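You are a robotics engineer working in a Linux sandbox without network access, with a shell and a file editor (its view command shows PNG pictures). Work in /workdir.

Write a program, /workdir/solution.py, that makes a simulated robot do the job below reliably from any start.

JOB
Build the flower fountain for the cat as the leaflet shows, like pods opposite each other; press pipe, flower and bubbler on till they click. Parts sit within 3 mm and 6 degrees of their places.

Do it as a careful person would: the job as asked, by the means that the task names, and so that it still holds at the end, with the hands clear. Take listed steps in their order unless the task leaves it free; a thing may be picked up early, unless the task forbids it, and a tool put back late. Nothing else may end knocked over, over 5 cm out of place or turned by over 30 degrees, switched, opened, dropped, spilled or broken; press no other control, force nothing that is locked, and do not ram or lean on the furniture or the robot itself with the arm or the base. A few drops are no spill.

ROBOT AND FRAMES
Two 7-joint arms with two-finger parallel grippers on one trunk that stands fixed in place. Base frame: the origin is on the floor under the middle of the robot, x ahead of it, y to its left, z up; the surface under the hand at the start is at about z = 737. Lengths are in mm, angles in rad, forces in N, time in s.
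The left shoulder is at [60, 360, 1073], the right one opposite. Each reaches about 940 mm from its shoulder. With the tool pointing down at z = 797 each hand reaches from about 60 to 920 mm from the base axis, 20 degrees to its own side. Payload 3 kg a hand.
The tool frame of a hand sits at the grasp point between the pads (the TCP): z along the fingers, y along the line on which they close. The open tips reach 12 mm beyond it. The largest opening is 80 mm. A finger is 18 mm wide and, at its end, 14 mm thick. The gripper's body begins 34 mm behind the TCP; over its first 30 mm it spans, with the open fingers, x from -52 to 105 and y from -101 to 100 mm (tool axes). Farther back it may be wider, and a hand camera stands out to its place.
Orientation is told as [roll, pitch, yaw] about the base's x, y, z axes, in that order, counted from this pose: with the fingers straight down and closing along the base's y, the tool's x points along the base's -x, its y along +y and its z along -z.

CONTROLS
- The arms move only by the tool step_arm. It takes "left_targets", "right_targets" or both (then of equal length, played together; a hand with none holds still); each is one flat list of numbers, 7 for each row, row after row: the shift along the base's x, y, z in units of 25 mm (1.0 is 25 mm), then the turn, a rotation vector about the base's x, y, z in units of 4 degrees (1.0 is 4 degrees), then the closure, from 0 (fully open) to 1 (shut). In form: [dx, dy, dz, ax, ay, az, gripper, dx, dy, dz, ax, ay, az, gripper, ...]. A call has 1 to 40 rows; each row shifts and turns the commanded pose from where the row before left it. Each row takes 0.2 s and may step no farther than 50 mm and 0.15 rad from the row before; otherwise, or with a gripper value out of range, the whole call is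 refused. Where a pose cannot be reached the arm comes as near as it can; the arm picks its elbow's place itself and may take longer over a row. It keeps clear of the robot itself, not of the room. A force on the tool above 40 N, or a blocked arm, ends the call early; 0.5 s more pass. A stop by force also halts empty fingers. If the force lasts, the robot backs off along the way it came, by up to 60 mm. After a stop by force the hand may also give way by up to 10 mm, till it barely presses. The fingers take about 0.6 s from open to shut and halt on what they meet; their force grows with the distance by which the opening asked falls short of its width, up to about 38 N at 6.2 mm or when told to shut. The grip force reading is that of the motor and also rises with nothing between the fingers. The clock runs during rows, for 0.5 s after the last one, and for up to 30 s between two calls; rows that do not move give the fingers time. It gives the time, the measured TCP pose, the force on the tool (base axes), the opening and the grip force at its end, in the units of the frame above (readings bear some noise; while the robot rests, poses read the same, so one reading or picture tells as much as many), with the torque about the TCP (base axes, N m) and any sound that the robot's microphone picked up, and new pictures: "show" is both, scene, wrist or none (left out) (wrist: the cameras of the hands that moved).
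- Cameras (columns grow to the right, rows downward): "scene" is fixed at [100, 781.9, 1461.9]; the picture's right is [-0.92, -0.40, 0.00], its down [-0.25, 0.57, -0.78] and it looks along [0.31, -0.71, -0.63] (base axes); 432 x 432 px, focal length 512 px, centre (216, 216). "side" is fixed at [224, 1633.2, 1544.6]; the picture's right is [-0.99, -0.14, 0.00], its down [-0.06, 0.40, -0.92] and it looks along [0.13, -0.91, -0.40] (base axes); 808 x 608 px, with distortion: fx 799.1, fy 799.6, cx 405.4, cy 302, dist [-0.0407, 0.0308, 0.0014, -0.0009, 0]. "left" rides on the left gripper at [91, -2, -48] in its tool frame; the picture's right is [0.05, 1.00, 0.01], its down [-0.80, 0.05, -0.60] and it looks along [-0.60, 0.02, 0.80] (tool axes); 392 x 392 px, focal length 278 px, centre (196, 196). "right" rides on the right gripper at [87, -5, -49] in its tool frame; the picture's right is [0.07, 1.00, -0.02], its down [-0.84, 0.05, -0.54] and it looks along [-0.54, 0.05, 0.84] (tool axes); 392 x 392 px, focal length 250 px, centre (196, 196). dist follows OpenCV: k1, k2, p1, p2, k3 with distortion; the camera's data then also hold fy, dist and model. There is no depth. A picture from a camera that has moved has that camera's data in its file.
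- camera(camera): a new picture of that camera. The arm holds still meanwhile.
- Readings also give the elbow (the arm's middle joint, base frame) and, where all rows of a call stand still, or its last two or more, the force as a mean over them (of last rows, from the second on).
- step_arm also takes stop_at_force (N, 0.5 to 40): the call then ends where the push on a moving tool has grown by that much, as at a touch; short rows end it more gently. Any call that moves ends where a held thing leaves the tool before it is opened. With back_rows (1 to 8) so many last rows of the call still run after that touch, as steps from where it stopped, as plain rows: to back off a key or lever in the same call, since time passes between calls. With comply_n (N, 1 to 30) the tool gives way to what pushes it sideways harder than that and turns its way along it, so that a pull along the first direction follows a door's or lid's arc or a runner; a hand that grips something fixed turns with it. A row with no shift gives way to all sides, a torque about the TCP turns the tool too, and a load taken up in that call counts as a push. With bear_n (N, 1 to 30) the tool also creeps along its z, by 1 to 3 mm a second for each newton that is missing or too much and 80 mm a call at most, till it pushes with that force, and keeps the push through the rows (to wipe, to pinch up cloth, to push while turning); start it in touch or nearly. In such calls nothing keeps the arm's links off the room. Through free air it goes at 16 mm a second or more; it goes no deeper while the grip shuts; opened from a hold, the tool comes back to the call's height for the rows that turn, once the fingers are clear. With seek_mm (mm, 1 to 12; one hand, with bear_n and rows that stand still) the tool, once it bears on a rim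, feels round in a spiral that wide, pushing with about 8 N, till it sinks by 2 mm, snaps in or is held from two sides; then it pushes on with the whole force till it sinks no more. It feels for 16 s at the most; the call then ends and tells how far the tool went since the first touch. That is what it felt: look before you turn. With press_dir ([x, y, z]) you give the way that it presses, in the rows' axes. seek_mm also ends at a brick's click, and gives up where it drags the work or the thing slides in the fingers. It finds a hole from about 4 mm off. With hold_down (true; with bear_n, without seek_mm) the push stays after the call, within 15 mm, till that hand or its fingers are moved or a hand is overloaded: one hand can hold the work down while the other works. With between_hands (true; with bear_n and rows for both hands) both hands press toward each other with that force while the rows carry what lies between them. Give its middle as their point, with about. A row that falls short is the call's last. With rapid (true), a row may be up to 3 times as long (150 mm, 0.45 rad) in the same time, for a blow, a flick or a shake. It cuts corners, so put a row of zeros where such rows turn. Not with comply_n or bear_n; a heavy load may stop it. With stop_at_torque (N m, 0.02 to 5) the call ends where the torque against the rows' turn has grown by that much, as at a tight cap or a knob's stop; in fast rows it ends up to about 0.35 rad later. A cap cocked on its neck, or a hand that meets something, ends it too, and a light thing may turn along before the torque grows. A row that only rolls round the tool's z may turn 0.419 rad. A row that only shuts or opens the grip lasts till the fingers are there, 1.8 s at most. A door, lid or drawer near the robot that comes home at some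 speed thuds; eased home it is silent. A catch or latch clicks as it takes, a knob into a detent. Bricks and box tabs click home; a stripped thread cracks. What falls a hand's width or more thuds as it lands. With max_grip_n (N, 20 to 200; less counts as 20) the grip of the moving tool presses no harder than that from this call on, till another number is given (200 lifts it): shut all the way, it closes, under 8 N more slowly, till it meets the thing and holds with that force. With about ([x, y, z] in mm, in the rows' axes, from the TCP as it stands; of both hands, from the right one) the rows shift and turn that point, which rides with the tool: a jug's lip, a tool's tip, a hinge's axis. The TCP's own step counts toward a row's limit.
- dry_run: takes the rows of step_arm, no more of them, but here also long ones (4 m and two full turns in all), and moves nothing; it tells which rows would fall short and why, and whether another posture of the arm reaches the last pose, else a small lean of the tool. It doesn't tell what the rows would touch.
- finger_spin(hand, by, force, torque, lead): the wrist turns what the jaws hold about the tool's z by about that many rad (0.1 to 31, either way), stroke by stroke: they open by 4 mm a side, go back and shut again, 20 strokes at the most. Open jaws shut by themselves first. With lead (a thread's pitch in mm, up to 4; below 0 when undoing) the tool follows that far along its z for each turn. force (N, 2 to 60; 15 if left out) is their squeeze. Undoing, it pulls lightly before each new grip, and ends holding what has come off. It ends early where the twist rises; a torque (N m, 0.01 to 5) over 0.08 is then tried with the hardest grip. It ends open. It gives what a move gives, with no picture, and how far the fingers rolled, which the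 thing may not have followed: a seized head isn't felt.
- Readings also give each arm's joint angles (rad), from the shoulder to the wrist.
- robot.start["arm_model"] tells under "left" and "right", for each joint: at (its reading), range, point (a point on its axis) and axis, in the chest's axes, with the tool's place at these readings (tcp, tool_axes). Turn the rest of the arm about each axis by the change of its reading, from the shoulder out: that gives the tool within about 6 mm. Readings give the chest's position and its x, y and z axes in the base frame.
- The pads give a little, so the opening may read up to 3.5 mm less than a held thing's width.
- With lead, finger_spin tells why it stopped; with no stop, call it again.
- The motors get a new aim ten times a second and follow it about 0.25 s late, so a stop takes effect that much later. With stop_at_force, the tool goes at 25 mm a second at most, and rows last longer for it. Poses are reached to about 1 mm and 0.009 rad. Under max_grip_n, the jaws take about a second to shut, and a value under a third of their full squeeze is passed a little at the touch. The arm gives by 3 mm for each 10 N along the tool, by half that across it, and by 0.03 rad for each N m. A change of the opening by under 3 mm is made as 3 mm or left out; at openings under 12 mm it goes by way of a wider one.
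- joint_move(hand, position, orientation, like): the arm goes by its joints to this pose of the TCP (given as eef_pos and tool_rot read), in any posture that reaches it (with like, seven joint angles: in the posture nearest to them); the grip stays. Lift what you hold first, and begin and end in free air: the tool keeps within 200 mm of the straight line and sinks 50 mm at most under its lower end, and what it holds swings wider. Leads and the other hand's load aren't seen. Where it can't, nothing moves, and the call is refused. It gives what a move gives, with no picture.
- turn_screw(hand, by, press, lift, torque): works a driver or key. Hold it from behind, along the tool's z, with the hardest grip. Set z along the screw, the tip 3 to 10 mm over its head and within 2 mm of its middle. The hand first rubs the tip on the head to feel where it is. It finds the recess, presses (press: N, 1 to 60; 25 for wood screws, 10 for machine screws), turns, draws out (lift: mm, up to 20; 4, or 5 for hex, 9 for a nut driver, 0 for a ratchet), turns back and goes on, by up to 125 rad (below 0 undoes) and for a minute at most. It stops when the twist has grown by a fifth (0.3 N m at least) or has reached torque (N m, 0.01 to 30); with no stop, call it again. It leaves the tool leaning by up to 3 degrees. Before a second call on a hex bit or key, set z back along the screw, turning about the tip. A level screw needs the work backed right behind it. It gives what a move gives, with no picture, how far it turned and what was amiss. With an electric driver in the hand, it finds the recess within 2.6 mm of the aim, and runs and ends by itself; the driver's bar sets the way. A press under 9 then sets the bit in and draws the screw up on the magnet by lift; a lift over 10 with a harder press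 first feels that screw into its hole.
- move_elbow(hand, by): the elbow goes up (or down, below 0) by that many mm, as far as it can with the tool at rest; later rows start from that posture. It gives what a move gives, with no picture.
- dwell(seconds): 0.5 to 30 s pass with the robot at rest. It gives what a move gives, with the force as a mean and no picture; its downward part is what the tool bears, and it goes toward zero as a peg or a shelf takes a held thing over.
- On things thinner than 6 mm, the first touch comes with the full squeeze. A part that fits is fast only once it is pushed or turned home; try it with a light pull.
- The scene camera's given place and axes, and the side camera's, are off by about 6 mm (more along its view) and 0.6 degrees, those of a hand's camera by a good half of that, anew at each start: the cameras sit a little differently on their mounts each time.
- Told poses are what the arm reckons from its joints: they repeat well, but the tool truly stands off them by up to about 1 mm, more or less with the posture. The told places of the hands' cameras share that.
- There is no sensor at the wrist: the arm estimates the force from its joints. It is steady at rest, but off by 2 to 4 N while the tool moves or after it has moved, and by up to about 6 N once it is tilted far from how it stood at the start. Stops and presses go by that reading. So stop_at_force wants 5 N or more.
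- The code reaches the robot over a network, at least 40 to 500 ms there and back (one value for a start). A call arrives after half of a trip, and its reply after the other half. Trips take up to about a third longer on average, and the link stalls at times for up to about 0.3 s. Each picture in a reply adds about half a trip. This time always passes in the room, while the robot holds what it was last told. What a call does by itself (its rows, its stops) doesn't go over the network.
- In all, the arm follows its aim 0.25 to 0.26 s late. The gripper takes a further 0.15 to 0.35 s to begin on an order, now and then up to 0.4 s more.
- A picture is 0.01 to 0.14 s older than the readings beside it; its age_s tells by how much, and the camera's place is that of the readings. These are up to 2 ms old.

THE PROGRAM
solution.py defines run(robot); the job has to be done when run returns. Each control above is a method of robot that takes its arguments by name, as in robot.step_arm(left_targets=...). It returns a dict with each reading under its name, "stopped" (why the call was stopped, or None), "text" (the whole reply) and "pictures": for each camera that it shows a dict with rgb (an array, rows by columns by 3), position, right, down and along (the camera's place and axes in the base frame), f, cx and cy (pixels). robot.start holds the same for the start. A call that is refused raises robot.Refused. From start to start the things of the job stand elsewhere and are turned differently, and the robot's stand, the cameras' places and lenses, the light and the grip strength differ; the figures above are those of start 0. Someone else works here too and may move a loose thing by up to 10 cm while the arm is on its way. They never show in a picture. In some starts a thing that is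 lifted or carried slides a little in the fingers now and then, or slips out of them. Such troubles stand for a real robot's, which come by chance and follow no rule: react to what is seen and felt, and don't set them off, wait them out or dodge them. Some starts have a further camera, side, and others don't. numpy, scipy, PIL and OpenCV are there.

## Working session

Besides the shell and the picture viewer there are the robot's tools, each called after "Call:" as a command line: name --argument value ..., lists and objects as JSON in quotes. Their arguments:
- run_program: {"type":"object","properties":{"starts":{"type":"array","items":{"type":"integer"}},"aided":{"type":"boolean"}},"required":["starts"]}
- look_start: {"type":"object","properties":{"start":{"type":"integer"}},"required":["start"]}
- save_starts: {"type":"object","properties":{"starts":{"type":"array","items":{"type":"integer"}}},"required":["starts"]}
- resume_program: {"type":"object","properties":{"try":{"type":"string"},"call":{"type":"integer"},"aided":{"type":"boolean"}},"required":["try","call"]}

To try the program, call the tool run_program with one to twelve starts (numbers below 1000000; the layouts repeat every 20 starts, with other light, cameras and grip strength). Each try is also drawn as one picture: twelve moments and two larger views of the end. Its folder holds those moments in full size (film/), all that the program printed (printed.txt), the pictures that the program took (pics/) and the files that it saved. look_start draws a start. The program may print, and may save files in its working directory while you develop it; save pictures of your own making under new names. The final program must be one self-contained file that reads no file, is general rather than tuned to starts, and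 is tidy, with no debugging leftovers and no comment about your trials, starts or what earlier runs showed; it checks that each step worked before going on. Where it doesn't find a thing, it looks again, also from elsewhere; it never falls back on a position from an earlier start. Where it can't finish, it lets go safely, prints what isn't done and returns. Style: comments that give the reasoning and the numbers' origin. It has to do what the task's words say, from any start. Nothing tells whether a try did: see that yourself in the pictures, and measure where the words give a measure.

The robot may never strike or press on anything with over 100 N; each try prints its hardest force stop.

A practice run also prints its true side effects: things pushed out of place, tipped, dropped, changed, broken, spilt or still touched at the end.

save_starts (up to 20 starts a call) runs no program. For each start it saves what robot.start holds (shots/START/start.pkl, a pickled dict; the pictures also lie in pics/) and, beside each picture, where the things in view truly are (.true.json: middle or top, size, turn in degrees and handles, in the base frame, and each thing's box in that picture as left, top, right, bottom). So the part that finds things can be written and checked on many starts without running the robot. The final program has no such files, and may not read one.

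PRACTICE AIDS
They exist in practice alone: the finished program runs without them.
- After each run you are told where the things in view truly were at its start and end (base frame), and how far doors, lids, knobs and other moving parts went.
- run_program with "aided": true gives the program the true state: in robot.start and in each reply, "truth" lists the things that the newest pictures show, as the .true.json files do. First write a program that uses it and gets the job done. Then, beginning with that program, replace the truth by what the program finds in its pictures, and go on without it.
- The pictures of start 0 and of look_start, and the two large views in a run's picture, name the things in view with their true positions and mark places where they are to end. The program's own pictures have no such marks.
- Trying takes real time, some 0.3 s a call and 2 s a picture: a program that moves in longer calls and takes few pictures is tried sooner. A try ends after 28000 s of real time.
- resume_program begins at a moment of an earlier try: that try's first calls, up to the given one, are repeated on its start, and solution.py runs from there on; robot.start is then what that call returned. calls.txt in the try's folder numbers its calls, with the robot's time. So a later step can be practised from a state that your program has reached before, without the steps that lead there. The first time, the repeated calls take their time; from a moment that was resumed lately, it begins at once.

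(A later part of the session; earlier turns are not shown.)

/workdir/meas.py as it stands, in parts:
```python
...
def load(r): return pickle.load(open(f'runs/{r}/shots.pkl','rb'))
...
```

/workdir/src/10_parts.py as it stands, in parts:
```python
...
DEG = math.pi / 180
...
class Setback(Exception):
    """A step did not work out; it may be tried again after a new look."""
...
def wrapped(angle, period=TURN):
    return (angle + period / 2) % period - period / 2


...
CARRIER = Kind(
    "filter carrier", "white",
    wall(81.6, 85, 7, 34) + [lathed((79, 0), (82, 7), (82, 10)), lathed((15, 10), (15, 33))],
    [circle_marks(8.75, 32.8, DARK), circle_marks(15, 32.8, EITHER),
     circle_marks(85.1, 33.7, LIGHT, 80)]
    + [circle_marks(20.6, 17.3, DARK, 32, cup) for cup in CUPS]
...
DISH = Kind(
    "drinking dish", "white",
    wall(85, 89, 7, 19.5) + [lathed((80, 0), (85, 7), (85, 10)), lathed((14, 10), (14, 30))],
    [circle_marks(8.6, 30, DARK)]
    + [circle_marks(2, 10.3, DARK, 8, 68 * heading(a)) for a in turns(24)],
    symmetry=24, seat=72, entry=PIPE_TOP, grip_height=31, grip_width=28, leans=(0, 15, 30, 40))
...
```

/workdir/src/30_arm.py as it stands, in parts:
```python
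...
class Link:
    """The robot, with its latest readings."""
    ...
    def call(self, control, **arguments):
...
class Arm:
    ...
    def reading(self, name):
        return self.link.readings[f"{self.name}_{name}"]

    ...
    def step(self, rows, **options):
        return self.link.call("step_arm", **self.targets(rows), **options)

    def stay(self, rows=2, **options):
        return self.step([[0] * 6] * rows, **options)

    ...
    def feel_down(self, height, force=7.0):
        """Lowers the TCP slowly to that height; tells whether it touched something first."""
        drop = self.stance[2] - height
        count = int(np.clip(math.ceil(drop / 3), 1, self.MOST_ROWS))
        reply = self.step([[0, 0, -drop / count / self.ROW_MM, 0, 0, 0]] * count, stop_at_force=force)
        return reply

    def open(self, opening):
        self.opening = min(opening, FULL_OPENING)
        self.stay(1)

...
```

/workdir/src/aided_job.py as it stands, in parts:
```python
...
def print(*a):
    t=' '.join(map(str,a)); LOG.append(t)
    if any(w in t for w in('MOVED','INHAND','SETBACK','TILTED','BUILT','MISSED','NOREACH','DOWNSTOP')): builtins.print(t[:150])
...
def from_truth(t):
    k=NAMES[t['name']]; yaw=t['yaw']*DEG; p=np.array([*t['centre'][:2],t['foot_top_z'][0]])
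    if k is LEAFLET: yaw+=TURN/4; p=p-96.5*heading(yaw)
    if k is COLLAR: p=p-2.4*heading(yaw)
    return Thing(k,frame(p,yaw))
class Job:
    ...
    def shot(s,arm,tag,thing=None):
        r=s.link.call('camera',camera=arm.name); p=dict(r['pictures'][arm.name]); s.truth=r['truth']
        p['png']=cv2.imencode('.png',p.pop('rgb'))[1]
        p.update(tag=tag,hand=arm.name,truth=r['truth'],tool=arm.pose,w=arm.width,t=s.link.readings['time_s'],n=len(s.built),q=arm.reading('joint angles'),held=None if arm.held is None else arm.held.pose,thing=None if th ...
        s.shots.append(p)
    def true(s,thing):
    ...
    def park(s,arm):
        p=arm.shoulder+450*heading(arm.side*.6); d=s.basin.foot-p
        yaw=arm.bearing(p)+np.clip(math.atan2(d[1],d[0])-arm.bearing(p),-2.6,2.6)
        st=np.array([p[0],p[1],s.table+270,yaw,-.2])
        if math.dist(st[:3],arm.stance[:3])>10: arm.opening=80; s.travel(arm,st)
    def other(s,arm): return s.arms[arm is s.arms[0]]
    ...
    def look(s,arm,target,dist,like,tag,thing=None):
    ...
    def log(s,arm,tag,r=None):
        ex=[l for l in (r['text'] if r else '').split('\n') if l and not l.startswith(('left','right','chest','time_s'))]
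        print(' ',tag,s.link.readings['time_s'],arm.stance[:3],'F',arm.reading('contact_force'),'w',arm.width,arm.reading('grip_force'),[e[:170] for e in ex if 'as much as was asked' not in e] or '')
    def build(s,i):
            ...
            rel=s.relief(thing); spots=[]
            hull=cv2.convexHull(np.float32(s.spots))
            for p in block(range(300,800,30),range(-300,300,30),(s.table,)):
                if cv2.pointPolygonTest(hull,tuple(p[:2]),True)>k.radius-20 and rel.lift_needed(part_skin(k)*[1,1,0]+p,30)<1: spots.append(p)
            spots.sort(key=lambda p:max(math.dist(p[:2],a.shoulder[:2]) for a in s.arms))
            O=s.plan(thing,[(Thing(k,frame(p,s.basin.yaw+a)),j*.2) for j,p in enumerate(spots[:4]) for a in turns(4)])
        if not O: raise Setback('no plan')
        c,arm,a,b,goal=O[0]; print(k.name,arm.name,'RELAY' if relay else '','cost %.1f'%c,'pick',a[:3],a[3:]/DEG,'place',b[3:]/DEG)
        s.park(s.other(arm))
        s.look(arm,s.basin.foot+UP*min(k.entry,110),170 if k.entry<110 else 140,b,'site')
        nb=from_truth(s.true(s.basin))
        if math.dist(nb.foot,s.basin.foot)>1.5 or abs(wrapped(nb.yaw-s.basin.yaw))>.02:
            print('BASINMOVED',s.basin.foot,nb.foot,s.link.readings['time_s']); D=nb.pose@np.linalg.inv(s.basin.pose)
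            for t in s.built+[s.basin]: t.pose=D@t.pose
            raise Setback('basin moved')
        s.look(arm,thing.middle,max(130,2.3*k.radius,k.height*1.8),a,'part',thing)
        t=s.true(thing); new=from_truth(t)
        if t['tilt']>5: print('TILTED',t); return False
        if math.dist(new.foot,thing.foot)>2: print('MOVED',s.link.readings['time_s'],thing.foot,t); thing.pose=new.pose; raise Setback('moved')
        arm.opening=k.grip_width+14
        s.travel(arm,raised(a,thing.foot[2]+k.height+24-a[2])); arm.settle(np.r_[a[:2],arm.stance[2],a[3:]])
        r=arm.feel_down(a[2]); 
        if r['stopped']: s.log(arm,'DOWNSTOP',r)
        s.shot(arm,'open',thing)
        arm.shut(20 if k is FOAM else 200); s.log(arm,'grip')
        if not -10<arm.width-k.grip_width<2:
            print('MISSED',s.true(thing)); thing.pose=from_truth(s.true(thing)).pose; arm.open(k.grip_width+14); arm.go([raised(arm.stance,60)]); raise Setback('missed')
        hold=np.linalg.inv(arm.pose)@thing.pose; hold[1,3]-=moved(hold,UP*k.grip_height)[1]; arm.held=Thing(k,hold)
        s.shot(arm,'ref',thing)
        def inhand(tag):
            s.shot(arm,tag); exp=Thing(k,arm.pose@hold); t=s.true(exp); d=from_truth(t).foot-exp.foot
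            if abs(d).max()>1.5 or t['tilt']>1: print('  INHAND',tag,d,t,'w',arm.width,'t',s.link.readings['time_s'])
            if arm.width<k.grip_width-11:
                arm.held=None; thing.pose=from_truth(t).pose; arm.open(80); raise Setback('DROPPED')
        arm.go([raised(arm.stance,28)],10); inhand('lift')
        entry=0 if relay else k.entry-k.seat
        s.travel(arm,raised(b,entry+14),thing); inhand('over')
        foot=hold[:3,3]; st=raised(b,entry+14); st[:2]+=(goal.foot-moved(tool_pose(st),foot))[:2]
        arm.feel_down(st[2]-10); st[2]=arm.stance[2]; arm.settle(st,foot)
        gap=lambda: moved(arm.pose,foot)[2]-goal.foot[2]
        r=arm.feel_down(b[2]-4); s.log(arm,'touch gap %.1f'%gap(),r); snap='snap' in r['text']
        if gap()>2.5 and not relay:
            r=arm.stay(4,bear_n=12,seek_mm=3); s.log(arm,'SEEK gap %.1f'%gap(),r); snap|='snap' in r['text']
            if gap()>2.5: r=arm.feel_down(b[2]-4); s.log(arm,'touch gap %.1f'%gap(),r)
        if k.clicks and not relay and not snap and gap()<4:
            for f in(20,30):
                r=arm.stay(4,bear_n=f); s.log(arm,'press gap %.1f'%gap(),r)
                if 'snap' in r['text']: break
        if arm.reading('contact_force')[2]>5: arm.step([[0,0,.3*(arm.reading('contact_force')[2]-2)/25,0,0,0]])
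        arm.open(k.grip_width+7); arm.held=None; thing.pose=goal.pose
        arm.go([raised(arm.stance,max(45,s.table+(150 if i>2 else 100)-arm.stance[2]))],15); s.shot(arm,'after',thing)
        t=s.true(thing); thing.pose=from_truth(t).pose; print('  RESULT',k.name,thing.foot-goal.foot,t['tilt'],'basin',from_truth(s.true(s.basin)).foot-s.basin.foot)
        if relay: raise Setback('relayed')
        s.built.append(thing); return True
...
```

```bash
cd /workdir && cat > /tmp/t.py <<'E'
def run(robot):
    link=Link(robot)
    def show(t): r=link.readings; print(t,r['time_s'],r['right_eef_pos'],r['right_tool_rot'],r['right_contact_force'],r['right_width'],r.get('stopped'),[l[:200] for l in r['text'].split('\n') if not l.startswith(('left','right','chest','time_s'))])
    show('start')
    z=[0,0,0,0,0,0,1]
    link.call('step_arm',right_targets=z*4,bear_n=30); show('press')
    link.call('step_arm',right_targets=z*4,bear_n=3); show('ease')
    link.call('step_arm',right_targets=z*2); show('stay')
    link.call('step_arm',right_targets=[0,0,0,0,0,0,.7]); show('open')
    link.call('step_arm',right_targets=[0,0,0,0,0,0,.7]*3); show('stay')
    link.call('step_arm',right_targets=[0,0,.08,0,0,0,.7]); show('up2')
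    link.call('step_arm',right_targets=[0,0,.6,0,0,0,.7]*3); show('up45')
    print(list(link.readings))
E
cat src/10_parts.py src/30_arm.py /tmp/t.py > solution.py
```

```text
(no output)
```

Call:
resume_program --try "011_start1" --call 190 --aided true

```text
start 1: the program ran to its end; ended at 255 s after 7 calls; force stops 0; side effects: none; picture: runs/013_start1/film.png
truly, at the start (base frame, mm): fountain pump middle [373.0, 27.0, 768.0], turned 25.0 degrees; pump foam block middle [352.0, -177.0, 761.0], turned -52.0 degrees; pump foam block middle [412.0, 360.0, 761.0], turned 27.0 degrees; filter carrier middle [620.0, -188.0, 764.0], turned -3.0 degrees; charcoal pod middle [368.0, 435.0, 758.0], turned 179.0 degrees; resin pod middle [454.0, -109.0, 758.0], turned -123.0 degrees; charcoal pod middle [392.0, 197.0, 758.0], turned -57.0 degrees; resin pod middle [367.0, -289.0, 758.0], turned -78.0 degrees; drinking dish middle [530.0, 235.0, 762.0], turned -166.0 degrees; leaf collar middle [564.0, 393.0, 756.0], turned 80.0 degrees; riser pipe middle [558.0, -327.0, 803.0], turned -88.0 degrees; flower spout middle [424.0, -236.0, 758.0], turned -144.0 degrees; spout bubbler middle [333.0, 160.0, 758.0], turned 20.0 degrees; fountain basin middle [531.0, 22.0, 773.0], turned -128.0 degrees; fountain leaflet middle [823.0, -62.0, 880.0], turned -89.0 degrees
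truly, at the end (base frame, mm): fountain pump middle [531.0, 22.0, 774.0], turned 52.0 degrees; pump foam block middle [509.0, -7.0, 767.0], turned 52.0 degrees; pump foam block middle [554.0, 51.0, 767.0], turned 52.0 degrees; filter carrier middle [620.0, -188.0, 764.0], turned -3.0 degrees; charcoal pod middle [368.0, 435.0, 758.0], turned 179.0 degrees; resin pod middle [454.0, -109.0, 758.0], turned -123.0 degrees; charcoal pod middle [392.0, 197.0, 758.0], turned -57.0 degrees; resin pod middle [367.0, -289.0, 758.0], turned -78.0 degrees; drinking dish middle [530.0, 235.0, 762.0], turned -166.0 degrees; leaf collar middle [564.0, 393.0, 756.0], turned 80.0 degrees; riser pipe middle [531.0, 22.0, 831.0], turned -53.0 degrees; flower spout middle [424.0, -236.0, 758.0], turned -144.0 degrees; spout bubbler middle [333.0, 160.0, 758.0], turned 20.0 degrees; fountain basin middle [531.0, 22.0, 773.0], turned -128.0 degrees; fountain leaflet middle [823.0, -62.0, 880.0], turned -89.0 degrees
start 246.4 [531.8, 22.9, 860.0] [0.0, -0.004, 0.646] [-1.2, -2.2, 19.0] 16.0 None []
press 247.8 [532.4, 23.4, 859.2] [0.0, -0.009, 0.646] [-4.6, -6.1, 29.3] 16.0 None ['heard: snap']
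ease 249.3 [531.5, 22.4, 859.2] [0.002, -0.011, 0.646] [2.1, -0.6, 2.1] 16.0 None []
stay 250.5 [531.4, 22.3, 859.2] [0.002, -0.007, 0.646] [0.8, -1.4, 2.9] 16.0 None []
open 251.8 [531.5, 22.4, 858.3] [-0.004, 0.0, 0.646] [1.8, -0.4, 0.4] 24.1 None []
stay 253.1 [531.6, 22.4, 858.4] [-0.004, 0.0, 0.646] [1.7, -0.3, 0.4] 24.1 None []
up2 253.9 [531.5, 22.4, 860.4] [-0.005, 0.0, 0.646] [1.5, -1.0, 0.1] 24.1 None []
up45 255.3 [530.7, 22.3, 905.8] [-0.005, 0.0, 0.646] [0.5, -0.5, 1.2] 24.1 None []
['stopped', 'text', 'time_s', 'left_eef_pos', 'left_tool_rot', 'left_contact_force', 'left_ft_torque', 'left_width', 'left_grip_force', 'left_joint angles', 'left_elbow', 'right_eef_pos', 'right_tool_rot', 'right_contact_force', 'right_ft_torque', 'right_width', 'right_grip_force', 'right_joint angles', 'right_elbow', "right joints allow a turn about the tool's z of", 'chest position', 'chest axes', 'truth', 'pictures']
```

```bash
cd /workdir && python - <<'E'
p='src/aided_job.py'; s=open(p).read()
s=s.replace("""        if arm.reading('contact_force')[2]>5: arm.step([[0,0,.3*(arm.reading('contact_force')[2]-2)/25,0,0,0]])
""","""        if arm.reading('contact_force')[2]>6: arm.stay(4,bear_n=2,press_dir=[0,0,-1]); s.log(arm,'eased')
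""")
s=s.replace("bear_n=f);","bear_n=f,press_dir=[0,0,-1]);").replace("seek_mm=3)","seek_mm=3,press_dir=[0,0,-1])")
s=s.replace("""        r=arm.feel_down(a[2]); 
""","""        s.shot(arm,'hover',thing); t=s.true(thing); new=from_truth(t)
        if math.dist(new.foot,thing.foot)>2: print('MOVED at hover',s.link.readings['time_s'],thing.foot,t); thing.pose=new.pose; raise Setback('moved')
        r=arm.feel_down(a[2]); 
""")
s=s.replace("""inhand('over')
""","""inhand('over')
        if k in(CARRIER,DISH): s.shot(s.other(arm),'idle')
""")
s=s.replace("""        s.park(s.other(arm))
        s.look(arm,s.basin""","""        s.park(s.other(arm))
        if k in(CARRIER,DISH): s.shot(s.other(arm),'idle')
        s.look(arm,s.basin""")
s=s.replace("if abs(d).max()>1.5 or t['tilt']>1: print('  INHAND',tag,d,t,'w',arm.width,'t',s.link.readings['time_s'])","if abs(d).max()>1.8 or t['tilt']>2: print('  INHAND',tag,k.name,d,'tilt',t['tilt'],'dyaw %.0f'%(wrapped(t['yaw']*DEG-exp.yaw)/DEG),'w',arm.width,'t',s.link.readings['time_s'])")
s=s.replace("thing.foot,t);","k.name,thing.foot,new.foot-thing.foot,'dyaw %.0f'%(wrapped(new.yaw-thing.yaw)/DEG));")
s=s.replace("print('TILTED',t)","print('TILTED',k.name,t['centre'],t['tilt'])")
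open(p,'w').write(s)
E
cat src/10_parts.py src/30_arm.py src/aided_job.py > solution.py; python -c "import solution"
```

```text
(no output)
```

Call:
run_program --starts '[2,3,4,5,6,7,8,9]' --aided true

```text
start 2: the program ran to its end; ended at 161 s after 118 calls; force stops 0; side effects: none; picture: runs/014_start2/film.png
truly, at the start (base frame, mm): fountain pump middle [403.0, -7.0, 752.0], turned -160.0 degrees; pump foam block middle [399.0, 309.0, 745.0], turned 176.0 degrees; pump foam block middle [748.0, 64.0, 745.0], turned -38.0 degrees; filter carrier middle [639.0, 293.0, 748.0], turned -32.0 degrees; charcoal pod middle [432.0, 443.0, 742.0], turned -88.0 degrees; resin pod middle [502.0, 285.0, 742.0], turned 168.0 degrees; charcoal pod middle [522.0, -345.0, 742.0], turned 100.0 degrees; resin pod middle [404.0, 75.0, 742.0], turned -156.0 degrees; drinking dish middle [589.0, -160.0, 746.0], turned -82.0 degrees; leaf collar middle [417.0, -224.0, 740.0], turned 91.0 degrees; riser pipe middle [544.0, -281.0, 787.0], turned -96.0 degrees; flower spout middle [565.0, 486.0, 742.0], turned -99.0 degrees; spout bubbler middle [470.0, 62.0, 742.0], turned 85.0 degrees; fountain basin middle [604.0, 88.0, 757.0], turned -90.0 degrees; fountain leaflet middle [882.0, 105.0, 864.0], turned -92.0 degrees
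truly, at the end (base frame, mm): fountain pump middle [605.0, 88.0, 758.0], turned -90.0 degrees; pump foam block middle [605.0, 52.0, 751.0], turned 90.0 degrees; pump foam block middle [748.0, 64.0, 745.0], turned -38.0 degrees; filter carrier middle [639.0, 293.0, 748.0], turned -32.0 degrees; charcoal pod middle [432.0, 443.0, 742.0], turned -88.0 degrees; resin pod middle [502.0, 285.0, 742.0], turned 168.0 degrees; charcoal pod middle [522.0, -345.0, 742.0], turned 100.0 degrees; resin pod middle [404.0, 75.0, 742.0], turned -156.0 degrees; drinking dish middle [589.0, -160.0, 746.0], turned -82.0 degrees; leaf collar middle [417.0, -224.0, 740.0], turned 91.0 degrees; riser pipe middle [544.0, -281.0, 787.0], turned -96.0 degrees; flower spout middle [565.0, 486.0, 742.0], turned -99.0 degrees; spout bubbler middle [470.0, 62.0, 742.0], turned 85.0 degrees; fountain basin middle [604.0, 88.0, 757.0], turned -90.0 degrees; fountain leaflet middle [882.0, 105.0, 864.0], turned -92.0 degrees
SETBACK no plan
SETBACK no plan
SETBACK no plan
SETBACK no plan
BUILT 2

start 3: the program ran to its end; ended at 632 s after 469 calls; force stops 0; side effects: none; picture: runs/014_start3/film.png
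truly, at the start (base frame, mm): fountain pump middle [473.0, -92.0, 765.0], turned -89.0 degrees; pump foam block middle [478.0, -297.0, 758.0], turned 165.0 degrees; pump foam block middle [457.0, -392.0, 758.0], turned 84.0 degrees; filter carrier middle [591.0, 144.0, 761.0], turned -131.0 degrees; charcoal pod middle [438.0, -6.0, 755.0], turned -102.0 degrees; resin pod middle [426.0, 110.0, 755.0], turned -6.0 degrees; charcoal pod middle [400.0, 165.0, 755.0], turned 15.0 degrees; resin pod middle [601.0, 307.0, 755.0], turned 17.0 degrees; drinking dish middle [648.0, -313.0, 759.0], turned -104.0 degrees; leaf collar middle [533.0, -482.0, 753.0], turned -175.0 degrees; riser pipe middle [587.0, -463.0, 800.0], turned -90.0 degrees; flower spout middle [430.0, -197.0, 755.0], turned -37.0 degrees; spout bubbler middle [419.0, -64.0, 755.0], turned 92.0 degrees; fountain basin middle [644.0, -84.0, 770.0], turned -118.0 degrees; fountain leaflet middle [893.0, -65.0, 877.0], turned -86.0 degrees
truly, at the end (base frame, mm): fountain pump middle [640.0, -89.0, 771.0], turned -118.0 degrees; pump foam block middle [622.0, -122.0, 764.0], turned -117.0 degrees; pump foam block middle [657.0, -56.0, 764.0], turned 63.0 degrees; filter carrier middle [640.0, -89.0, 806.0], turned 153.0 degrees; charcoal pod middle [594.0, -104.0, 810.0], turned -102.0 degrees; resin pod middle [655.0, -135.0, 810.0], turned -41.0 degrees; charcoal pod middle [686.0, -74.0, 810.0], turned -18.0 degrees; resin pod middle [625.0, -44.0, 810.0], turned 18.0 degrees; drinking dish middle [641.0, -89.0, 831.0], turned -86.0 degrees; leaf collar middle [638.0, -90.0, 855.0], turned -153.0 degrees; riser pipe middle [640.0, -89.0, 828.0], turned -60.0 degrees; flower spout middle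 [640.0, -89.0, 877.0], turned -26.0 degrees; spout bubbler middle [640.0, -89.0, 891.0], turned 79.0 degrees; fountain basin middle [640.0, -89.0, 770.0], turned -118.0 degrees; fountain leaflet middle [893.0, -65.0, 877.0], turned -86.0 degrees
  INHAND over pump [-0.3  0.  -5. ] tilt 0 dyaw 0 w 33.2 t 117.5
BASINMOVED [644. -84. 744.] [640. -89. 744.] 145.8
SETBACK basin moved
  INHAND over foam block [-0.2 -0.1 -1.8] tilt 0 dyaw -0 w 24.8 t 205.9
  INHAND over drinking dish [-0.5  0.4 -3. ] tilt 0 dyaw 0 w 26.8 t 484.5
BUILT 13

start 4: the program ran to its end; ended at 626 s after 479 calls; force stops 0; side effects: none; picture: runs/014_start4/film.png
truly, at the start (base frame, mm): fountain pump middle [548.0, 362.0, 769.0], turned -40.0 degrees; pump foam block middle [371.0, -6.0, 762.0], turned 171.0 degrees; pump foam block middle [413.0, -252.0, 762.0], turned 93.0 degrees; filter carrier middle [613.0, 180.0, 765.0], turned -175.0 degrees; charcoal pod middle [432.0, -482.0, 759.0], turned 104.0 degrees; resin pod middle [466.0, -365.0, 759.0], turned -95.0 degrees; charcoal pod middle [409.0, -176.0, 759.0], turned 28.0 degrees; resin pod middle [415.0, -400.0, 759.0], turned -131.0 degrees; drinking dish middle [618.0, -288.0, 763.0], turned -109.0 degrees; leaf collar middle [350.0, -80.0, 757.0], turned 61.0 degrees; riser pipe middle [548.0, -425.0, 804.0], turned -83.0 degrees; flower spout middle [449.0, 133.0, 759.0], turned -9.0 degrees; spout bubbler middle [386.0, 276.0, 759.0], turned -171.0 degrees; fountain basin middle [608.0, -18.0, 775.0], turned -81.0 degrees; fountain leaflet middle [881.0, -73.0, 881.0], turned -97.0 degrees
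truly, at the end (base frame, mm): fountain pump middle [608.0, -19.0, 775.0], turned -81.0 degrees; pump foam block middle [614.0, -54.0, 769.0], turned 99.0 degrees; pump foam block middle [602.0, 18.0, 769.0], turned 99.0 degrees; filter carrier middle [608.0, -19.0, 810.0], turned -172.0 degrees; charcoal pod middle [580.0, -57.0, 814.0], turned 159.0 degrees; resin pod middle [647.0, -48.0, 814.0], turned -137.0 degrees; charcoal pod middle [637.0, 20.0, 814.0], turned 46.0 degrees; resin pod middle [569.0, 11.0, 814.0], turned -80.0 degrees; drinking dish middle [608.0, -18.0, 835.0], turned -81.0 degrees; leaf collar middle [608.0, -17.0, 859.0], turned 99.0 degrees; riser pipe middle [608.0, -19.0, 833.0], turned -37.0 degrees; flower spout middle [608.0, -19.0, 882.0], turned -36.0 degrees; spout bubbler middle [608.0, -19.0, 896.0], turned 174.0 degrees; fountain basin middle [608.0, -18.0, 775.0], turned -81.0 degrees; fountain leaflet middle [881.0, -73.0, 881.0], turned -97.0 degrees
  INHAND over foam block [-0.4 -0.4 -3.5] tilt 0 dyaw 0 w 25.6 t 183.2
BUILT 13

start 5: the program ran to its end; ended at 179 s after 156 calls; force stops 0; side effects: none; picture: runs/014_start5/film.png
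truly, at the start (base frame, mm): fountain pump middle [645.0, -297.0, 760.0], turned -49.0 degrees; pump foam block middle [541.0, -44.0, 753.0], turned 35.0 degrees; pump foam block middle [498.0, -7.0, 753.0], turned 6.0 degrees; filter carrier middle [770.0, 286.0, 756.0], turned 21.0 degrees; charcoal pod middle [553.0, -469.0, 750.0], turned -124.0 degrees; resin pod middle [525.0, 312.0, 750.0], turned 32.0 degrees; charcoal pod middle [614.0, 80.0, 750.0], turned 15.0 degrees; resin pod middle [516.0, -405.0, 750.0], turned 109.0 degrees; drinking dish middle [780.0, -279.0, 754.0], turned 166.0 degrees; leaf collar middle [700.0, 111.0, 747.0], turned 125.0 degrees; riser pipe middle [678.0, -425.0, 795.0], turned -92.0 degrees; flower spout middle [576.0, 6.0, 750.0], turned 5.0 degrees; spout bubbler middle [579.0, -144.0, 749.0], turned -109.0 degrees; fountain basin middle [749.0, -72.0, 765.0], turned -133.0 degrees; fountain leaflet middle [1001.0, -157.0, 871.0], turned -94.0 degrees
truly, at the end (base frame, mm): fountain pump middle [749.0, -72.0, 766.0], turned 47.0 degrees; pump foam block middle [724.0, -100.0, 759.0], turned 47.0 degrees; pump foam block middle [774.0, -45.0, 759.0], turned 47.0 degrees; filter carrier middle [770.0, 286.0, 756.0], turned 21.0 degrees; charcoal pod middle [553.0, -469.0, 750.0], turned -124.0 degrees; resin pod middle [525.0, 312.0, 750.0], turned 32.0 degrees; charcoal pod middle [614.0, 80.0, 750.0], turned 15.0 degrees; resin pod middle [516.0, -405.0, 750.0], turned 109.0 degrees; drinking dish middle [780.0, -279.0, 754.0], turned 166.0 degrees; leaf collar middle [700.0, 111.0, 747.0], turned 125.0 degrees; riser pipe middle [692.0, -398.0, 787.0], turned -97.0 degrees; flower spout middle [576.0, 6.0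, 750.0], turned 5.0 degrees; spout bubbler middle [579.0, -144.0, 749.0], turned -109.0 degrees; fountain basin middle [749.0, -72.0, 765.0], turned -133.0 degrees; fountain leaflet middle [1001.0, -157.0, 871.0], turned -94.0 degrees
SETBACK the right arm fell short: stopped in row 7 (right hand): the held thing left the tool; the commanded pose is now the measured one
BUILT 3

start 6: the program ran to its end; ended at 669 s after 450 calls; force stops 0; side effects: none; picture: runs/014_start6/film.png
truly, at the start (base frame, mm): fountain pump middle [332.0, 424.0, 752.0], turned 148.0 degrees; pump foam block middle [471.0, 110.0, 745.0], turned -153.0 degrees; pump foam block middle [399.0, 611.0, 745.0], turned -34.0 degrees; filter carrier middle [669.0, -1.0, 748.0], turned 112.0 degrees; charcoal pod middle [452.0, 29.0, 742.0], turned 90.0 degrees; resin pod middle [529.0, -39.0, 742.0], turned 25.0 degrees; charcoal pod middle [395.0, 205.0, 742.0], turned 106.0 degrees; resin pod middle [570.0, -167.0, 742.0], turned -100.0 degrees; drinking dish middle [548.0, 529.0, 746.0], turned 120.0 degrees; leaf collar middle [368.0, 294.0, 740.0], turned -63.0 degrees; riser pipe middle [660.0, -126.0, 787.0], turned -84.0 degrees; flower spout middle [468.0, 349.0, 742.0], turned 123.0 degrees; spout bubbler middle [463.0, -143.0, 742.0], turned -6.0 degrees; fountain basin middle [564.0, 201.0, 757.0], turned -43.0 degrees
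truly, at the end (base frame, mm): fountain pump middle [564.0, 201.0, 758.0], turned 137.0 degrees; pump foam block middle [591.0, 176.0, 751.0], turned 137.0 degrees; pump foam block middle [537.0, 226.0, 751.0], turned -43.0 degrees; filter carrier middle [565.0, 201.0, 793.0], turned -133.0 degrees; charcoal pod middle [566.0, 152.0, 797.0], turned 92.0 degrees; resin pod middle [613.0, 202.0, 797.0], turned 40.0 degrees; charcoal pod middle [564.0, 248.0, 797.0], turned 151.0 degrees; resin pod middle [518.0, 199.0, 797.0], turned -74.0 degrees; drinking dish middle [564.0, 201.0, 818.0], turned 76.0 degrees; leaf collar middle [565.0, 198.0, 842.0], turned -79.0 degrees; riser pipe middle [564.0, 201.0, 815.0], turned -57.0 degrees; flower spout middle [564.0, 201.0, 864.0], turned 93.0 degrees; spout bubbler middle [564.0, 201.0, 878.0], turned 32.0 degrees; fountain basin middle [564.0, 201.0, 757.0], turned -43.0 degrees; fountain leaflet middle [892.0, 300.0, 864.0], turned -84.0 degrees
NOREACH right [array([575.1, 213.8, 863.6,   0.8,   0.1]), array([526.7, 239.6, 863.6,   2.3,   0.5]), array([526.7, 239.6, 863.6,   2.3,   0.5])] [0.
BUILT 13

start 7: the program ran to its end; ended at 647 s after 457 calls; force stops 0; side effects: none; picture: runs/014_start7/film.png
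truly, at the start (base frame, mm): fountain pump middle [335.0, 188.0, 763.0], turned -72.0 degrees; pump foam block middle [312.0, 534.0, 756.0], turned 16.0 degrees; pump foam block middle [390.0, -7.0, 756.0], turned -45.0 degrees; filter carrier middle [558.0, 372.0, 759.0], turned 44.0 degrees; charcoal pod middle [746.0, -129.0, 753.0], turned -116.0 degrees; resin pod middle [351.0, 30.0, 753.0], turned -97.0 degrees; charcoal pod middle [401.0, -188.0, 753.0], turned -27.0 degrees; resin pod middle [385.0, 267.0, 753.0], turned 106.0 degrees; drinking dish middle [592.0, -109.0, 757.0], turned -83.0 degrees; leaf collar middle [433.0, 556.0, 750.0], turned -25.0 degrees; riser pipe middle [599.0, -262.0, 798.0], turned -82.0 degrees; flower spout middle [621.0, 209.0, 753.0], turned 26.0 degrees; spout bubbler middle [346.0, 325.0, 752.0], turned -42.0 degrees; fountain basin middle [513.0, 116.0, 768.0], turned -124.0 degrees
truly, at the end (base frame, mm): fountain pump middle [511.0, 116.0, 769.0], turned -126.0 degrees; pump foam block middle [489.0, 85.0, 762.0], turned -126.0 degrees; pump foam block middle [532.0, 145.0, 762.0], turned 54.0 degrees; filter carrier middle [510.0, 115.0, 804.0], turned 51.0 degrees; charcoal pod middle [505.0, 163.0, 808.0], turned -82.0 degrees; resin pod middle [463.0, 110.0, 808.0], turned -67.0 degrees; charcoal pod middle [515.0, 68.0, 808.0], turned -5.0 degrees; resin pod middle [557.0, 120.0, 808.0], turned 39.0 degrees; drinking dish middle [511.0, 116.0, 829.0], turned -66.0 degrees; leaf collar middle [512.0, 113.0, 852.0], turned -90.0 degrees; riser pipe middle [511.0, 116.0, 826.0], turned -52.0 degrees; flower spout middle [511.0, 116.0, 875.0], turned 9.0 degrees; spout bubbler middle [511.0, 116.0, 889.0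], turned -66.0 degrees; fountain basin middle [511.0, 116.0, 768.0], turned -126.0 degrees; fountain leaflet middle [837.0, 170.0, 874.0], turned -72.0 degrees
  INHAND over foam block [-0.1  0.2 -2.2] tilt 0 dyaw -0 w 25.8 t 201.4
  INHAND lift filter carrier [-0.2 -0.8 -1.9] tilt 1 dyaw -1 w 29.6 t 286.6
  INHAND over filter carrier [-0.  -1.1 -4.3] tilt 0 dyaw -5 w 29.2 t 291.4
BASINMOVED [513. 116. 742.] [511. 116. 742.] 339.1
SETBACK basin moved
BUILT 13

start 8: the program ran to its end; ended at 253 s after 220 calls; force stops 0; side effects: none; picture: runs/014_start8/film.png
truly, at the start (base frame, mm): fountain pump middle [524.0, 55.0, 759.0], turned -173.0 degrees; pump foam block middle [548.0, 11.0, 752.0], turned 128.0 degrees; pump foam block middle [443.0, 125.0, 752.0], turned -70.0 degrees; filter carrier middle [752.0, -181.0, 755.0], turned -92.0 degrees; charcoal pod middle [494.0, 175.0, 749.0], turned 126.0 degrees; resin pod middle [516.0, 362.0, 749.0], turned 145.0 degrees; charcoal pod middle [701.0, 240.0, 749.0], turned -92.0 degrees; resin pod middle [902.0, -272.0, 749.0], turned -26.0 degrees; drinking dish middle [518.0, 498.0, 753.0], turned -87.0 degrees; leaf collar middle [594.0, -139.0, 746.0], turned 21.0 degrees; riser pipe middle [739.0, -307.0, 794.0], turned -92.0 degrees; flower spout middle [604.0, 287.0, 749.0], turned -61.0 degrees; spout bubbler middle [529.0, -69.0, 748.0], turned -67.0 degrees; fountain basin middle [726.0, 70.0, 764.0], turned -40.0 degrees
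truly, at the end (base frame, mm): fountain pump middle [726.0, 70.0, 765.0], turned 140.0 degrees; pump foam block middle [755.0, 46.0, 758.0], turned 140.0 degrees; pump foam block middle [697.0, 94.0, 758.0], turned -40.0 degrees; filter carrier middle [752.0, -181.0, 755.0], turned -92.0 degrees; charcoal pod middle [494.0, 175.0, 749.0], turned 126.0 degrees; resin pod middle [516.0, 362.0, 749.0], turned 145.0 degrees; charcoal pod middle [701.0, 240.0, 749.0], turned -92.0 degrees; resin pod middle [902.0, -272.0, 749.0], turned -26.0 degrees; drinking dish middle [518.0, 498.0, 753.0], turned -87.0 degrees; leaf collar middle [594.0, -139.0, 746.0], turned 21.0 degrees; riser pipe middle [726.0, 70.0, 822.0], turned -70.0 degrees; flower spout middle [604.0, 287.0, 749.0], turned -61.0 degrees; spout bubbler middle [529.0, -69.0, 748.0], turned -67.0 degrees; fountain basin middle [726.0, 70.0, 764.0], turned -40.0 degrees; fountain leaflet middle [943.0, 49.0, 870.0], turned -79.0 degrees
-230.2,  860.5,   -1.6,    
NOREACH right [array([709.5,  83.2, 890.2,   2.4,   0.8]), array([ 750.1, -236.7,  890.2,   -1.6,    0.8]), array([ 750.1, -236.7,  850.8,   -1.6,    
NOREACH right [array([709.5,  83.2, 890.2,   2.4,   0.8]), array([ 751.6, -191.4,  890.2,   -1.6,    0.6]), array([ 751.6, -191.4,  856.6,   -1.6,    
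NOREACH right [array([709.5,  83.2, 890.2,   2.4,   0.8]), array([ 750.1, -235.3,  890.2,   -1.6,    0.3]), array([ 750.1, -235.3,  874.9,   -1.6,    
NOREACH right [array([709.5,  83.2, 890.2,   2.4,   0.8]), array([ 722.5, -228.3,  890.2,    4.2,    0.8]), array([ 722.5, -228.3,  850.8,    4.2,    
SETBACK no look
NOREACH right [array([710.2,  83.8, 889. ,   2.4,   0.8]), array([ 751.4, -197.7,  889. ,   -1.6,    0.8]), array([ 751.4, -197.7,  852. ,   -1.6,    
NOREACH right [array([710.2,  83.8, 889. ,   2.4,   0.8]), array([ 750.3, -230.2,  889. ,   -1.6,    0.6]), array([ 750.3, -230.2,  860.5,   -1.6,    
NOREACH right [array([710.2,  83.8, 889. ,   2.4,   0.8]), array([ 750.1, -236.7,  889. ,   -1.6,    0.8]), array([ 750.1, -236.7,  850.8,   -1.6,    
NOREACH right [array([710.2,  83.8, 889. ,   2.4,   0.8]), array([ 751.6, -191.4,  889. ,   -1.6,    0.6]), array([ 751.6, -191.4,  856.6,   -1.6,    
NOREACH right [array([710.2,  83.8, 889. ,   2.4,   0.8]), array([ 750.1, -235.3,  889. ,   -1.6,    0.3]), array([ 750.1, -235.3,  874.9,   -1.6,    
NOREACH right [array([710.2,  83.8, 889. ,   2.4,   0.8]), array([ 722.5, -228.3,  889. ,    4.2,    0.8]), array([ 722.5, -228.3,  850.8,    4.2,    
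SETBACK no look
NOREACH right [array([710.7,  83. , 890.2,   2.4,   0.8]), array([ 751.4, -197.7,  890.2,   -1.6,    0.8]), array([ 751.4, -197.7,  852. ,   -1.6,    
NOREACH right [array([710.7,  83. , 890.2,   2.4,   0.8]), array([ 750.3, -230.2,  890.2,   -1.6,    0.6]), array([ 750.3, -230.2,  860.5,   -1.6,    
NOREACH right [array([710.7,  83. , 890.2,   2.4,   0.8]), array([ 750.1, -236.7,  890.2,   -1.6,    0.8]), array([ 750.1, -236.7,  850.8,   -1.6,    
NOREACH right [array([710.7,  83. , 890.2,   2.4,   0.8]), array([ 751.6, -191.4,  890.2,   -1.6,    0.6]), array([ 751.6, -191.4,  856.6,   -1.6,    
NOREACH right [array([710.7,  83. , 890.2,   2.4,   0.8]), array([ 750.1, -235.3,  890.2,   -1.6,    0.3]), array([ 750.1, -235.3,  874.9,   -1.6,    
NOREACH right [array([710.7,  83. , 890.2,   2.4,   0.8]), array([ 722.5, -228.3,  890.2,    4.2,    0.8]), array([ 722.5, -228.3,  850.8,    4.2,    
SETBACK no look
BUILT 4

start 9: the program ran to its end; ended at 548 s after 455 calls; force stops 0; side effects: none; picture: runs/014_start9/film.png
truly, at the start (base frame, mm): fountain pump middle [520.0, -13.0, 769.0], turned -87.0 degrees; pump foam block middle [622.0, 235.0, 762.0], turned -10.0 degrees; pump foam block middle [679.0, 292.0, 762.0], turned 169.0 degrees; filter carrier middle [797.0, 85.0, 765.0], turned 141.0 degrees; charcoal pod middle [507.0, 112.0, 759.0], turned -40.0 degrees; resin pod middle [421.0, -280.0, 759.0], turned 103.0 degrees; charcoal pod middle [582.0, 25.0, 759.0], turned -22.0 degrees; resin pod middle [526.0, 245.0, 759.0], turned 134.0 degrees; drinking dish middle [576.0, -316.0, 763.0], turned 83.0 degrees; leaf collar middle [457.0, -39.0, 757.0], turned -64.0 degrees; riser pipe middle [537.0,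 -470.0, 804.0], turned -104.0 degrees; flower spout middle [383.0, -469.0, 759.0], turned 177.0 degrees; spout bubbler middle [499.0, -145.0, 759.0], turned -60.0 degrees; fountain basin middle [688.0, -94.0, 774.0], turned -67.0 degrees; fountain leaflet middle [946.0, -213.0, 881.0], turned -104.0 degrees
truly, at the end (base frame, mm): fountain pump middle [688.0, -92.0, 775.0], turned -67.0 degrees; pump foam block middle [702.0, -127.0, 768.0], turned -67.0 degrees; pump foam block middle [673.0, -57.0, 768.0], turned 113.0 degrees; filter carrier middle [688.0, -92.0, 810.0], turned 113.0 degrees; charcoal pod middle [643.0, -74.0, 814.0], turned -52.0 degrees; resin pod middle [669.0, -136.0, 814.0], turned 54.0 degrees; charcoal pod middle [732.0, -110.0, 814.0], turned -37.0 degrees; resin pod middle [705.0, -48.0, 814.0], turned 113.0 degrees; drinking dish middle [688.0, -92.0, 835.0], turned 98.0 degrees; leaf collar middle [689.0, -94.0, 859.0], turned -66.0 degrees; riser pipe middle [688.0, -92.0, 832.0], turned -67.0 degrees; flower spout middle [688.0, -92.0, 881.0], turned -156.0 degrees; spout bubbler middle [688.0, -92.0, 895.0], turned -38.0 degrees; fountain basin middle [687.0, -92.0, 774.0], turned -67.0 degrees; fountain leaflet middle [946.0, -213.0, 881.0], turned -104.0 degrees
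BASINMOVED [688. -94. 748.] [687. -92. 748.] 204.8
SETBACK basin moved
MOVED 331.8 resin pod [ 421. -280.  748.] [ 2. 55.  0.] dyaw 0
SETBACK moved
BUILT 13
```

```bash
cd /workdir; for s in 3 5 7 9; do echo == $s; grep -v -E "^  grip|eased" runs/014_start$s/log.txt | cut -c1-150 | head -$([ $s = 7 ] && echo 26 || echo 18); done; grep -h -E "SEEK|press gap" runs/014_start*/log.txt | cut -c1-110 | awk '{print $1,$2,$3,$NF}' | sort | uniq -c | sort -k2 | head -40
```

```text
== 3
15 []
pump right  cost 0.1 pick [473. -92. 768.] [91.  0.] place [62.  0.]
  INHAND over pump [-0.3  0.  -5. ] tilt 0 dyaw 0 w 33.2 t 117.5
  touch gap 5.1 121.8 [644.3 -84.6 780.2] F [-0.9, -0.2, -0.6] w 33.2 41.5 
  SEEK gap 5.0 139.0 [640.4 -89.3 780.1] F [-2.4, 3.1, 6.0] w 33.2 41.6 ['the right tool went since the first touch: [-4.1, -4.8, 0.0]']
  touch gap 5.1 140.2 [639.9 -90.1 780.2] F [-1.2, 0.9, 0.0] w 33.2 40.9 
  RESULT pump [-4. -6.  0.] 0 basin [-4. -5.  0.]
foam block right  cost 5.2 pick [ 478.  -297.   767.5] [345.   0.] place [62.  0.]
BASINMOVED [644. -84. 744.] [640. -89. 744.] 145.8
SETBACK basin moved
foam block right  cost 5.2 pick [ 478.  -297.   767.5] [345.   0.] place [63.  0.]
  touch gap 5.8 176.0 [ 623.7 -121.2  779.8] F [-0.3, 0.7, -0.8] w 24.8 18.3 
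  SEEK gap -0.2 178.6 [ 622.5 -121.5  773.8] F [-0.2, 0.4, 0.1] w 24.8 18.2 ['the right tool went since the first touch: [-1.2, -0.6, -6.3]', 'stopped
  RESULT foam block [-1.3 -0.2  0. ] 0 basin [0. 0. 0.]
foam block right  cost 0.3 pick [ 457.  -392.   767.5] [84.  0.] place [63.  0.]
  INHAND over foam block [-0.2 -0.1 -1.8] tilt 0 dyaw -0 w 24.8 t 205.9
  touch gap 1.9 213.3 [656.9 -56.2 775.6] F [-0.6, -0.2, -0.1] w 24.8 18.0 
  RESULT foam block [0.3 0.2 0. ] 0 basin [0. 0. 0.]
== 5
15 []
cal skip left -1.5 0
cal skip left -1.5 0.5
cal skip left 0 0.1
cal skip left 1.5 0.5
cal skip left 1.5 0
pump right  cost 0.2 pick [ 645. -297.  763.] [-49.   0.] place [47.  0.]
  touch gap 0.0 98.4 [749.1 -72.2 768.7] F [0.3, -1.9, 2.3] w 34.1 34.4 
  RESULT pump [0. 0. 0.] 0 basin [0. 0. 0.]
foam block right  cost 5.5 pick [541.  -44.  762.5] [35.  0.] place [47.  0.]
  touch gap -0.1 126.7 [724.4 -98.9 768.8] F [-1.0, -0.6, 1.8] w 25.7 18.1 
  RESULT foam block [ 0.1 -1.1  0. ] 0 basin [0. 0. 0.]
foam block right  cost 3.5 pick [498.   -7.  762.5] [6. 0.] place [47.  0.]
  touch gap 0.0 157.7 [774.4 -44.7 769.2] F [-0.5, 0.2, 1.9] w 25.7 18.4 
  RESULT foam block [-0.1  0.1  0. ] 0 basin [0. 0. 0.]
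pipe right  cost 0.0 pick [ 678. -425.  823.] [-2.  0.] place [32.  0.]
SETBACK the right arm fell short: stopped in row 7 (right hand): the held thing left the tool; the commanded pose is now the measured one
BUILT 3
== 7
15 []
cal skip left 3 0.6
pump right  cost 0.1 pick [335. 188. 766.] [108.   0.] place [56.  0.]
  touch gap 0.0 120.5 [513.8 116.1 772.2] F [-0.6, -1.3, 5.2] w 34.0 35.9 
  RESULT pump [0. 0. 0.] 0 basin [0. 0. 0.]
foam block left  cost 3.1 pick [312.7 534.2 767.4] [16. 15.] place [-124.   15.]
  touch gap 0.1 166.7 [492.6  85.2 773.1] F [0.5, 1.0, 1.6] w 25.8 19.6 
  RESULT foam block [-0.4 -0.5  0. ] 0 basin [0. 0. 0.]
foam block left  cost 0.6 pick [390.   -7.  765.5] [-45.   0.] place [56.  0.]
  INHAND over foam block [-0.1  0.2 -2.2] tilt 0 dyaw -0 w 25.8 t 201.4
  touch gap 1.4 208.8 [533.8 146.6 773.4] F [-1.0, 0.7, 0.4] w 25.8 18.8 
  RESULT foam block [-0.6  0.5  0. ] 0 basin [0. 0. 0.]
pipe right  cost 0.0 pick [ 599. -262.  826.] [8. 0.] place [41.  0.]
  touch gap 1.5 252.0 [513.4 115.6 855.1] F [0.0, 0.4, 0.3] w 16.0 36.5 
  press gap 1.0 253.5 [514.1 117.2 854.6] F [-2.4, -3.4, 19.4] w 16.0 36.0 
  press gap -0.1 255.0 [514.5 117.6 853.5] F [-4.6, -5.1, 29.1] w 16.0 35.9 ['heard: snap']
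  RESULT pipe [0. 0. 0.] 0 basin [0. 0. 0.]
filter carrier left  cost 5.0 pick [559.5 373.4 773. ] [44. 43.] place [56. 43.]
  INHAND lift filter carrier [-0.2 -0.8 -1.9] tilt 1 dyaw -1 w 29.6 t 286.6
  INHAND over filter carrier [-0.  -1.1 -4.3] tilt 0 dyaw -5 w 29.2 t 291.4
  touch gap 5.4 304.0 [514.8 117.8 823.6] F [-1.6, 0.5, 0.0] w 29.2 35.4 
  SEEK gap 3.7 321.3 [513.1 118.8 821.9] F [-1.5, 0.1, -3.1] w 29.2 35.1 ['the left tool went since the first touch: [-1.7, 1.4, 0.0]']
  touch gap 0.7 322.6 [513.1 118.9 818.9] F [0.1, 0.0, -1.6] w 29.2 34.8 
  RESULT filter carrier [-1.  0.  0.] 0 basin [-2.  0.  0.]
charcoal pod right  cost 0.1 pick [ 746.  -129.   765.5] [64.  0.] place [101.   0.]
BASINMOVED [513. 116. 742.] [511. 116. 742.] 339.1
== 9
15 []
cal skip left -1.5 0.5
cal skip left 0 0.1
cal skip left 1.5 0.5
pump right  cost 0.1 pick [520. -13. 772.] [93.  0.] place [113.   0.]
  touch gap 5.5 100.7 [688.6 -94.  784.7] F [-0.3, 0.2, 0.2] w 33.6 34.2 
  SEEK gap -0.3 103.1 [687.6 -94.2 778.9] F [0.4, -0.1, 1.0] w 33.6 34.6 ['the right tool went since the first touch: [-1.0, -0.2, -5.5]', 'stopped in
  RESULT pump [-1.  0.  0.] 0 basin [0. 0. 0.]
foam block right  cost 5.9 pick [621.2 235.1 773.4] [170.  15.] place [113.  15.]
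  touch gap -0.2 132.1 [ 701.6 -126.9  780.2] F [0.5, -1.0, 2.1] w 25.3 17.2 
  RESULT foam block [-0.4 -0.1  0. ] 0 basin [0. 0. 0.]
foam block left  cost 2.1 pick [679.  292.  771.5] [349.   0.] place [293.   0.]
  touch gap 5.3 170.7 [673.8 -60.3 783.1] F [0.5, -0.8, 1.1] w 25.3 17.7 
  SEEK gap -0.8 188.0 [672.9 -57.3 777. ] F [3.0, -3.6, 8.2] w 25.3 18.1 ['the left tool went since the first touch: [-0.6, 2.9, -0.5]']
  RESULT foam block [-0.6  3.1  0. ] 0 basin [-1.  2.  0.]
pipe right  cost 0.0 pick [ 537. -470.  832.] [-14.   0.] place [23.  0.]
BASINMOVED [688. -94. 748.] [687. -92. 748.] 204.8
SETBACK basin moved
      1 SEEK gap -0.0 firs
      1 SEEK gap -0.1 first
      1 SEEK gap -0.2 fi
      1 SEEK gap -0.2 first
      1 SEEK gap -0.3 first
      1 SEEK gap -0.4 first
      1 SEEK gap -0.8 first
      1 SEEK gap -1.1 firs
      1 SEEK gap -1.3 first
      2 SEEK gap 0.1 first
      1 SEEK gap 0.3 to
      1 SEEK gap 3.7 first
      1 SEEK gap 5.0 first
      3 press gap -0.1 snap']
      1 press gap -0.2 34.3
      3 press gap -0.2 snap']
      1 press gap -0.3 snap']
      1 press gap -0.4 snap']
      1 press gap -0.6 snap']
      1 press gap -1.2 snap']
      1 press gap -1.3 snap']
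      1 press gap -1.6 snap']
      2 press gap 0.0 snap']
      2 press gap 0.2 snap']
      1 press gap 0.7 33.7
      1 press gap 0.8 41.2
      1 press gap 0.9 41.9
      1 press gap 1.0 26.4
      1 press gap 1.0 36.0
      1 press gap 1.2 33.8
```

```bash
cd /workdir && grep -n -A3 "^filter carrier" runs/014_start8/log.txt | head -5 | cut -c1-330; grep NOREACH runs/014_start6/log.txt; python - <<'E'
import pickle,numpy as np
st=pickle.load(open('shots/8/start.pkl','rb'))
for k,v in st['arm_model']['right'].items(): print(k,np.round(v,3).tolist())
for k,v in st['arm_model']['left'].items(): print(k,np.round(v,3).tolist())
print(st['text'][-900:])
E
```

```text
24:filter carrier right  cost 8.9 pick [ 751.9 -183.   769. ] [-92.  43.] place [140.  43.]
25-NOREACH right [array([725.5,  70.5, 893.1,   0.3,  -0.3]), array([710.2,  83.2, 893.1,   2.4,   0.8]), array([710.2,  83.2, 889.7,   2.4,   0.8])] [0.531, 0.85, 0.07, 1.323, -0.166, 0.717, 0.333]
26-no reach
27-the right arm fell short: out of reach
--
NOREACH right [array([575.1, 213.8, 863.6,   0.8,   0.1]), array([526.7, 239.6, 863.6,   2.3,   0.5]), array([526.7, 239.6, 863.6,   2.3,   0.5])] [0.836, 1.11, 0.003, 0.871, -0.002, 1.264, -0.003]
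at [0.092, 0.075, 0.003, 2.037, -0.0, 1.03, 0.095]
range [[-2.862, 2.862], [-1.728, 1.728], [-2.862, 2.862], [0.105, 3.037], [-2.862, 2.862], [-0.576, 3.124], [-3.648, 2.077]]
point [[60.0, -360.0, 0.0], [60.0, -360.0, 0.0], [83.6, -357.8, 315.1], [165.5, -350.0, 308.9], [535.5, -314.8, 181.8], [535.5, -314.8, 181.8], [623.1, -306.4, 74.8]]
axis [[0.0, 0.0, 1.0], [-0.092, 0.996, 0.0], [0.075, 0.007, 0.997], [-0.095, 0.996, 0.0], [0.853, 0.081, -0.515], [-0.095, 0.996, -0.0], [0.0, -0.0, -1.0]]Traceback (most recent call last):
  File "<stdin>", line 3, in <module>
    return _wrapfunc(a, 'round', decimals=decimals, out=out)
    return _wrapit(obj, method, *args, **kwds)
    result = getattr(arr, method)(*args, **kwds)
numpy._core._exceptions._UFuncOutputCastingError: Cannot cast ufunc 'multiply' output from dtype('float64') to dtype('bool') with casting rule 'same_kind'
```

```bash
cd /workdir && sed -n 178,200p runs/014_start8/calls.txt | tr '\n' ';'; sed -n 24,32p runs/014_start8/log.txt | cut -c1-300
```

```text
178 233.6 s step_arm;179 233.8 s dry_run;180 234.0 s dry_run;181 235.3 s step_arm;182 235.5 s dry_run;183 239.4 s step_arm;184 239.6 s camera;185 240.0 s dry_run;186 240.2 s dry_run;187 240.4 s dry_run;188 240.6 s dry_run;189 240.8 s dry_run;190 241.1 s dry_run;191 241.3 s camera;192 241.6 s dry_run;193 243.9 s step_arm;194 244.1 s camera;195 244.4 s dry_run;196 244.7 s dry_run;197 244.8 s dry_run;198 245.1 s dry_run;199 245.3 s dry_run;200 245.5 s dry_run;filter carrier right  cost 8.9 pick [ 751.9 -183.   769. ] [-92.  43.] place [140.  43.]
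NOREACH right [array([725.5,  70.5, 893.1,   0.3,  -0.3]), array([710.2,  83.2, 893.1,   2.4,   0.8]), array([710.2,  83.2, 889.7,   2.4,   0.8])] [0.531, 0.85, 0.07, 1.323, -0.166, 0.717, 0.333]
no reach
the right arm fell short: out of reach
NOREACH right [array([706.5,  86.1, 897. ,   1.4,   0.1]), array([688.8, 101.2, 897. ,   2.4,   0.8]), array([688.8, 101.2, 888.8,   2.4,   0.8])] [0.578, 1.26, 0.183, 0.48, -0.274, 1.515, -0.724]
no reach
the right arm fell short: out of reach
NOREACH right [array([678.2,  78.5, 898.3,   3. ,   0.5]), array([ 751.4, -197.7,  898.3,   -1.6,    0.8]), array([ 751.4, -197.7,  852. ,   -1.6,    0.8])] [0.73, 0.712, -0.087, 1.583, -0.674, 0.576, -1.766]
no reach
```

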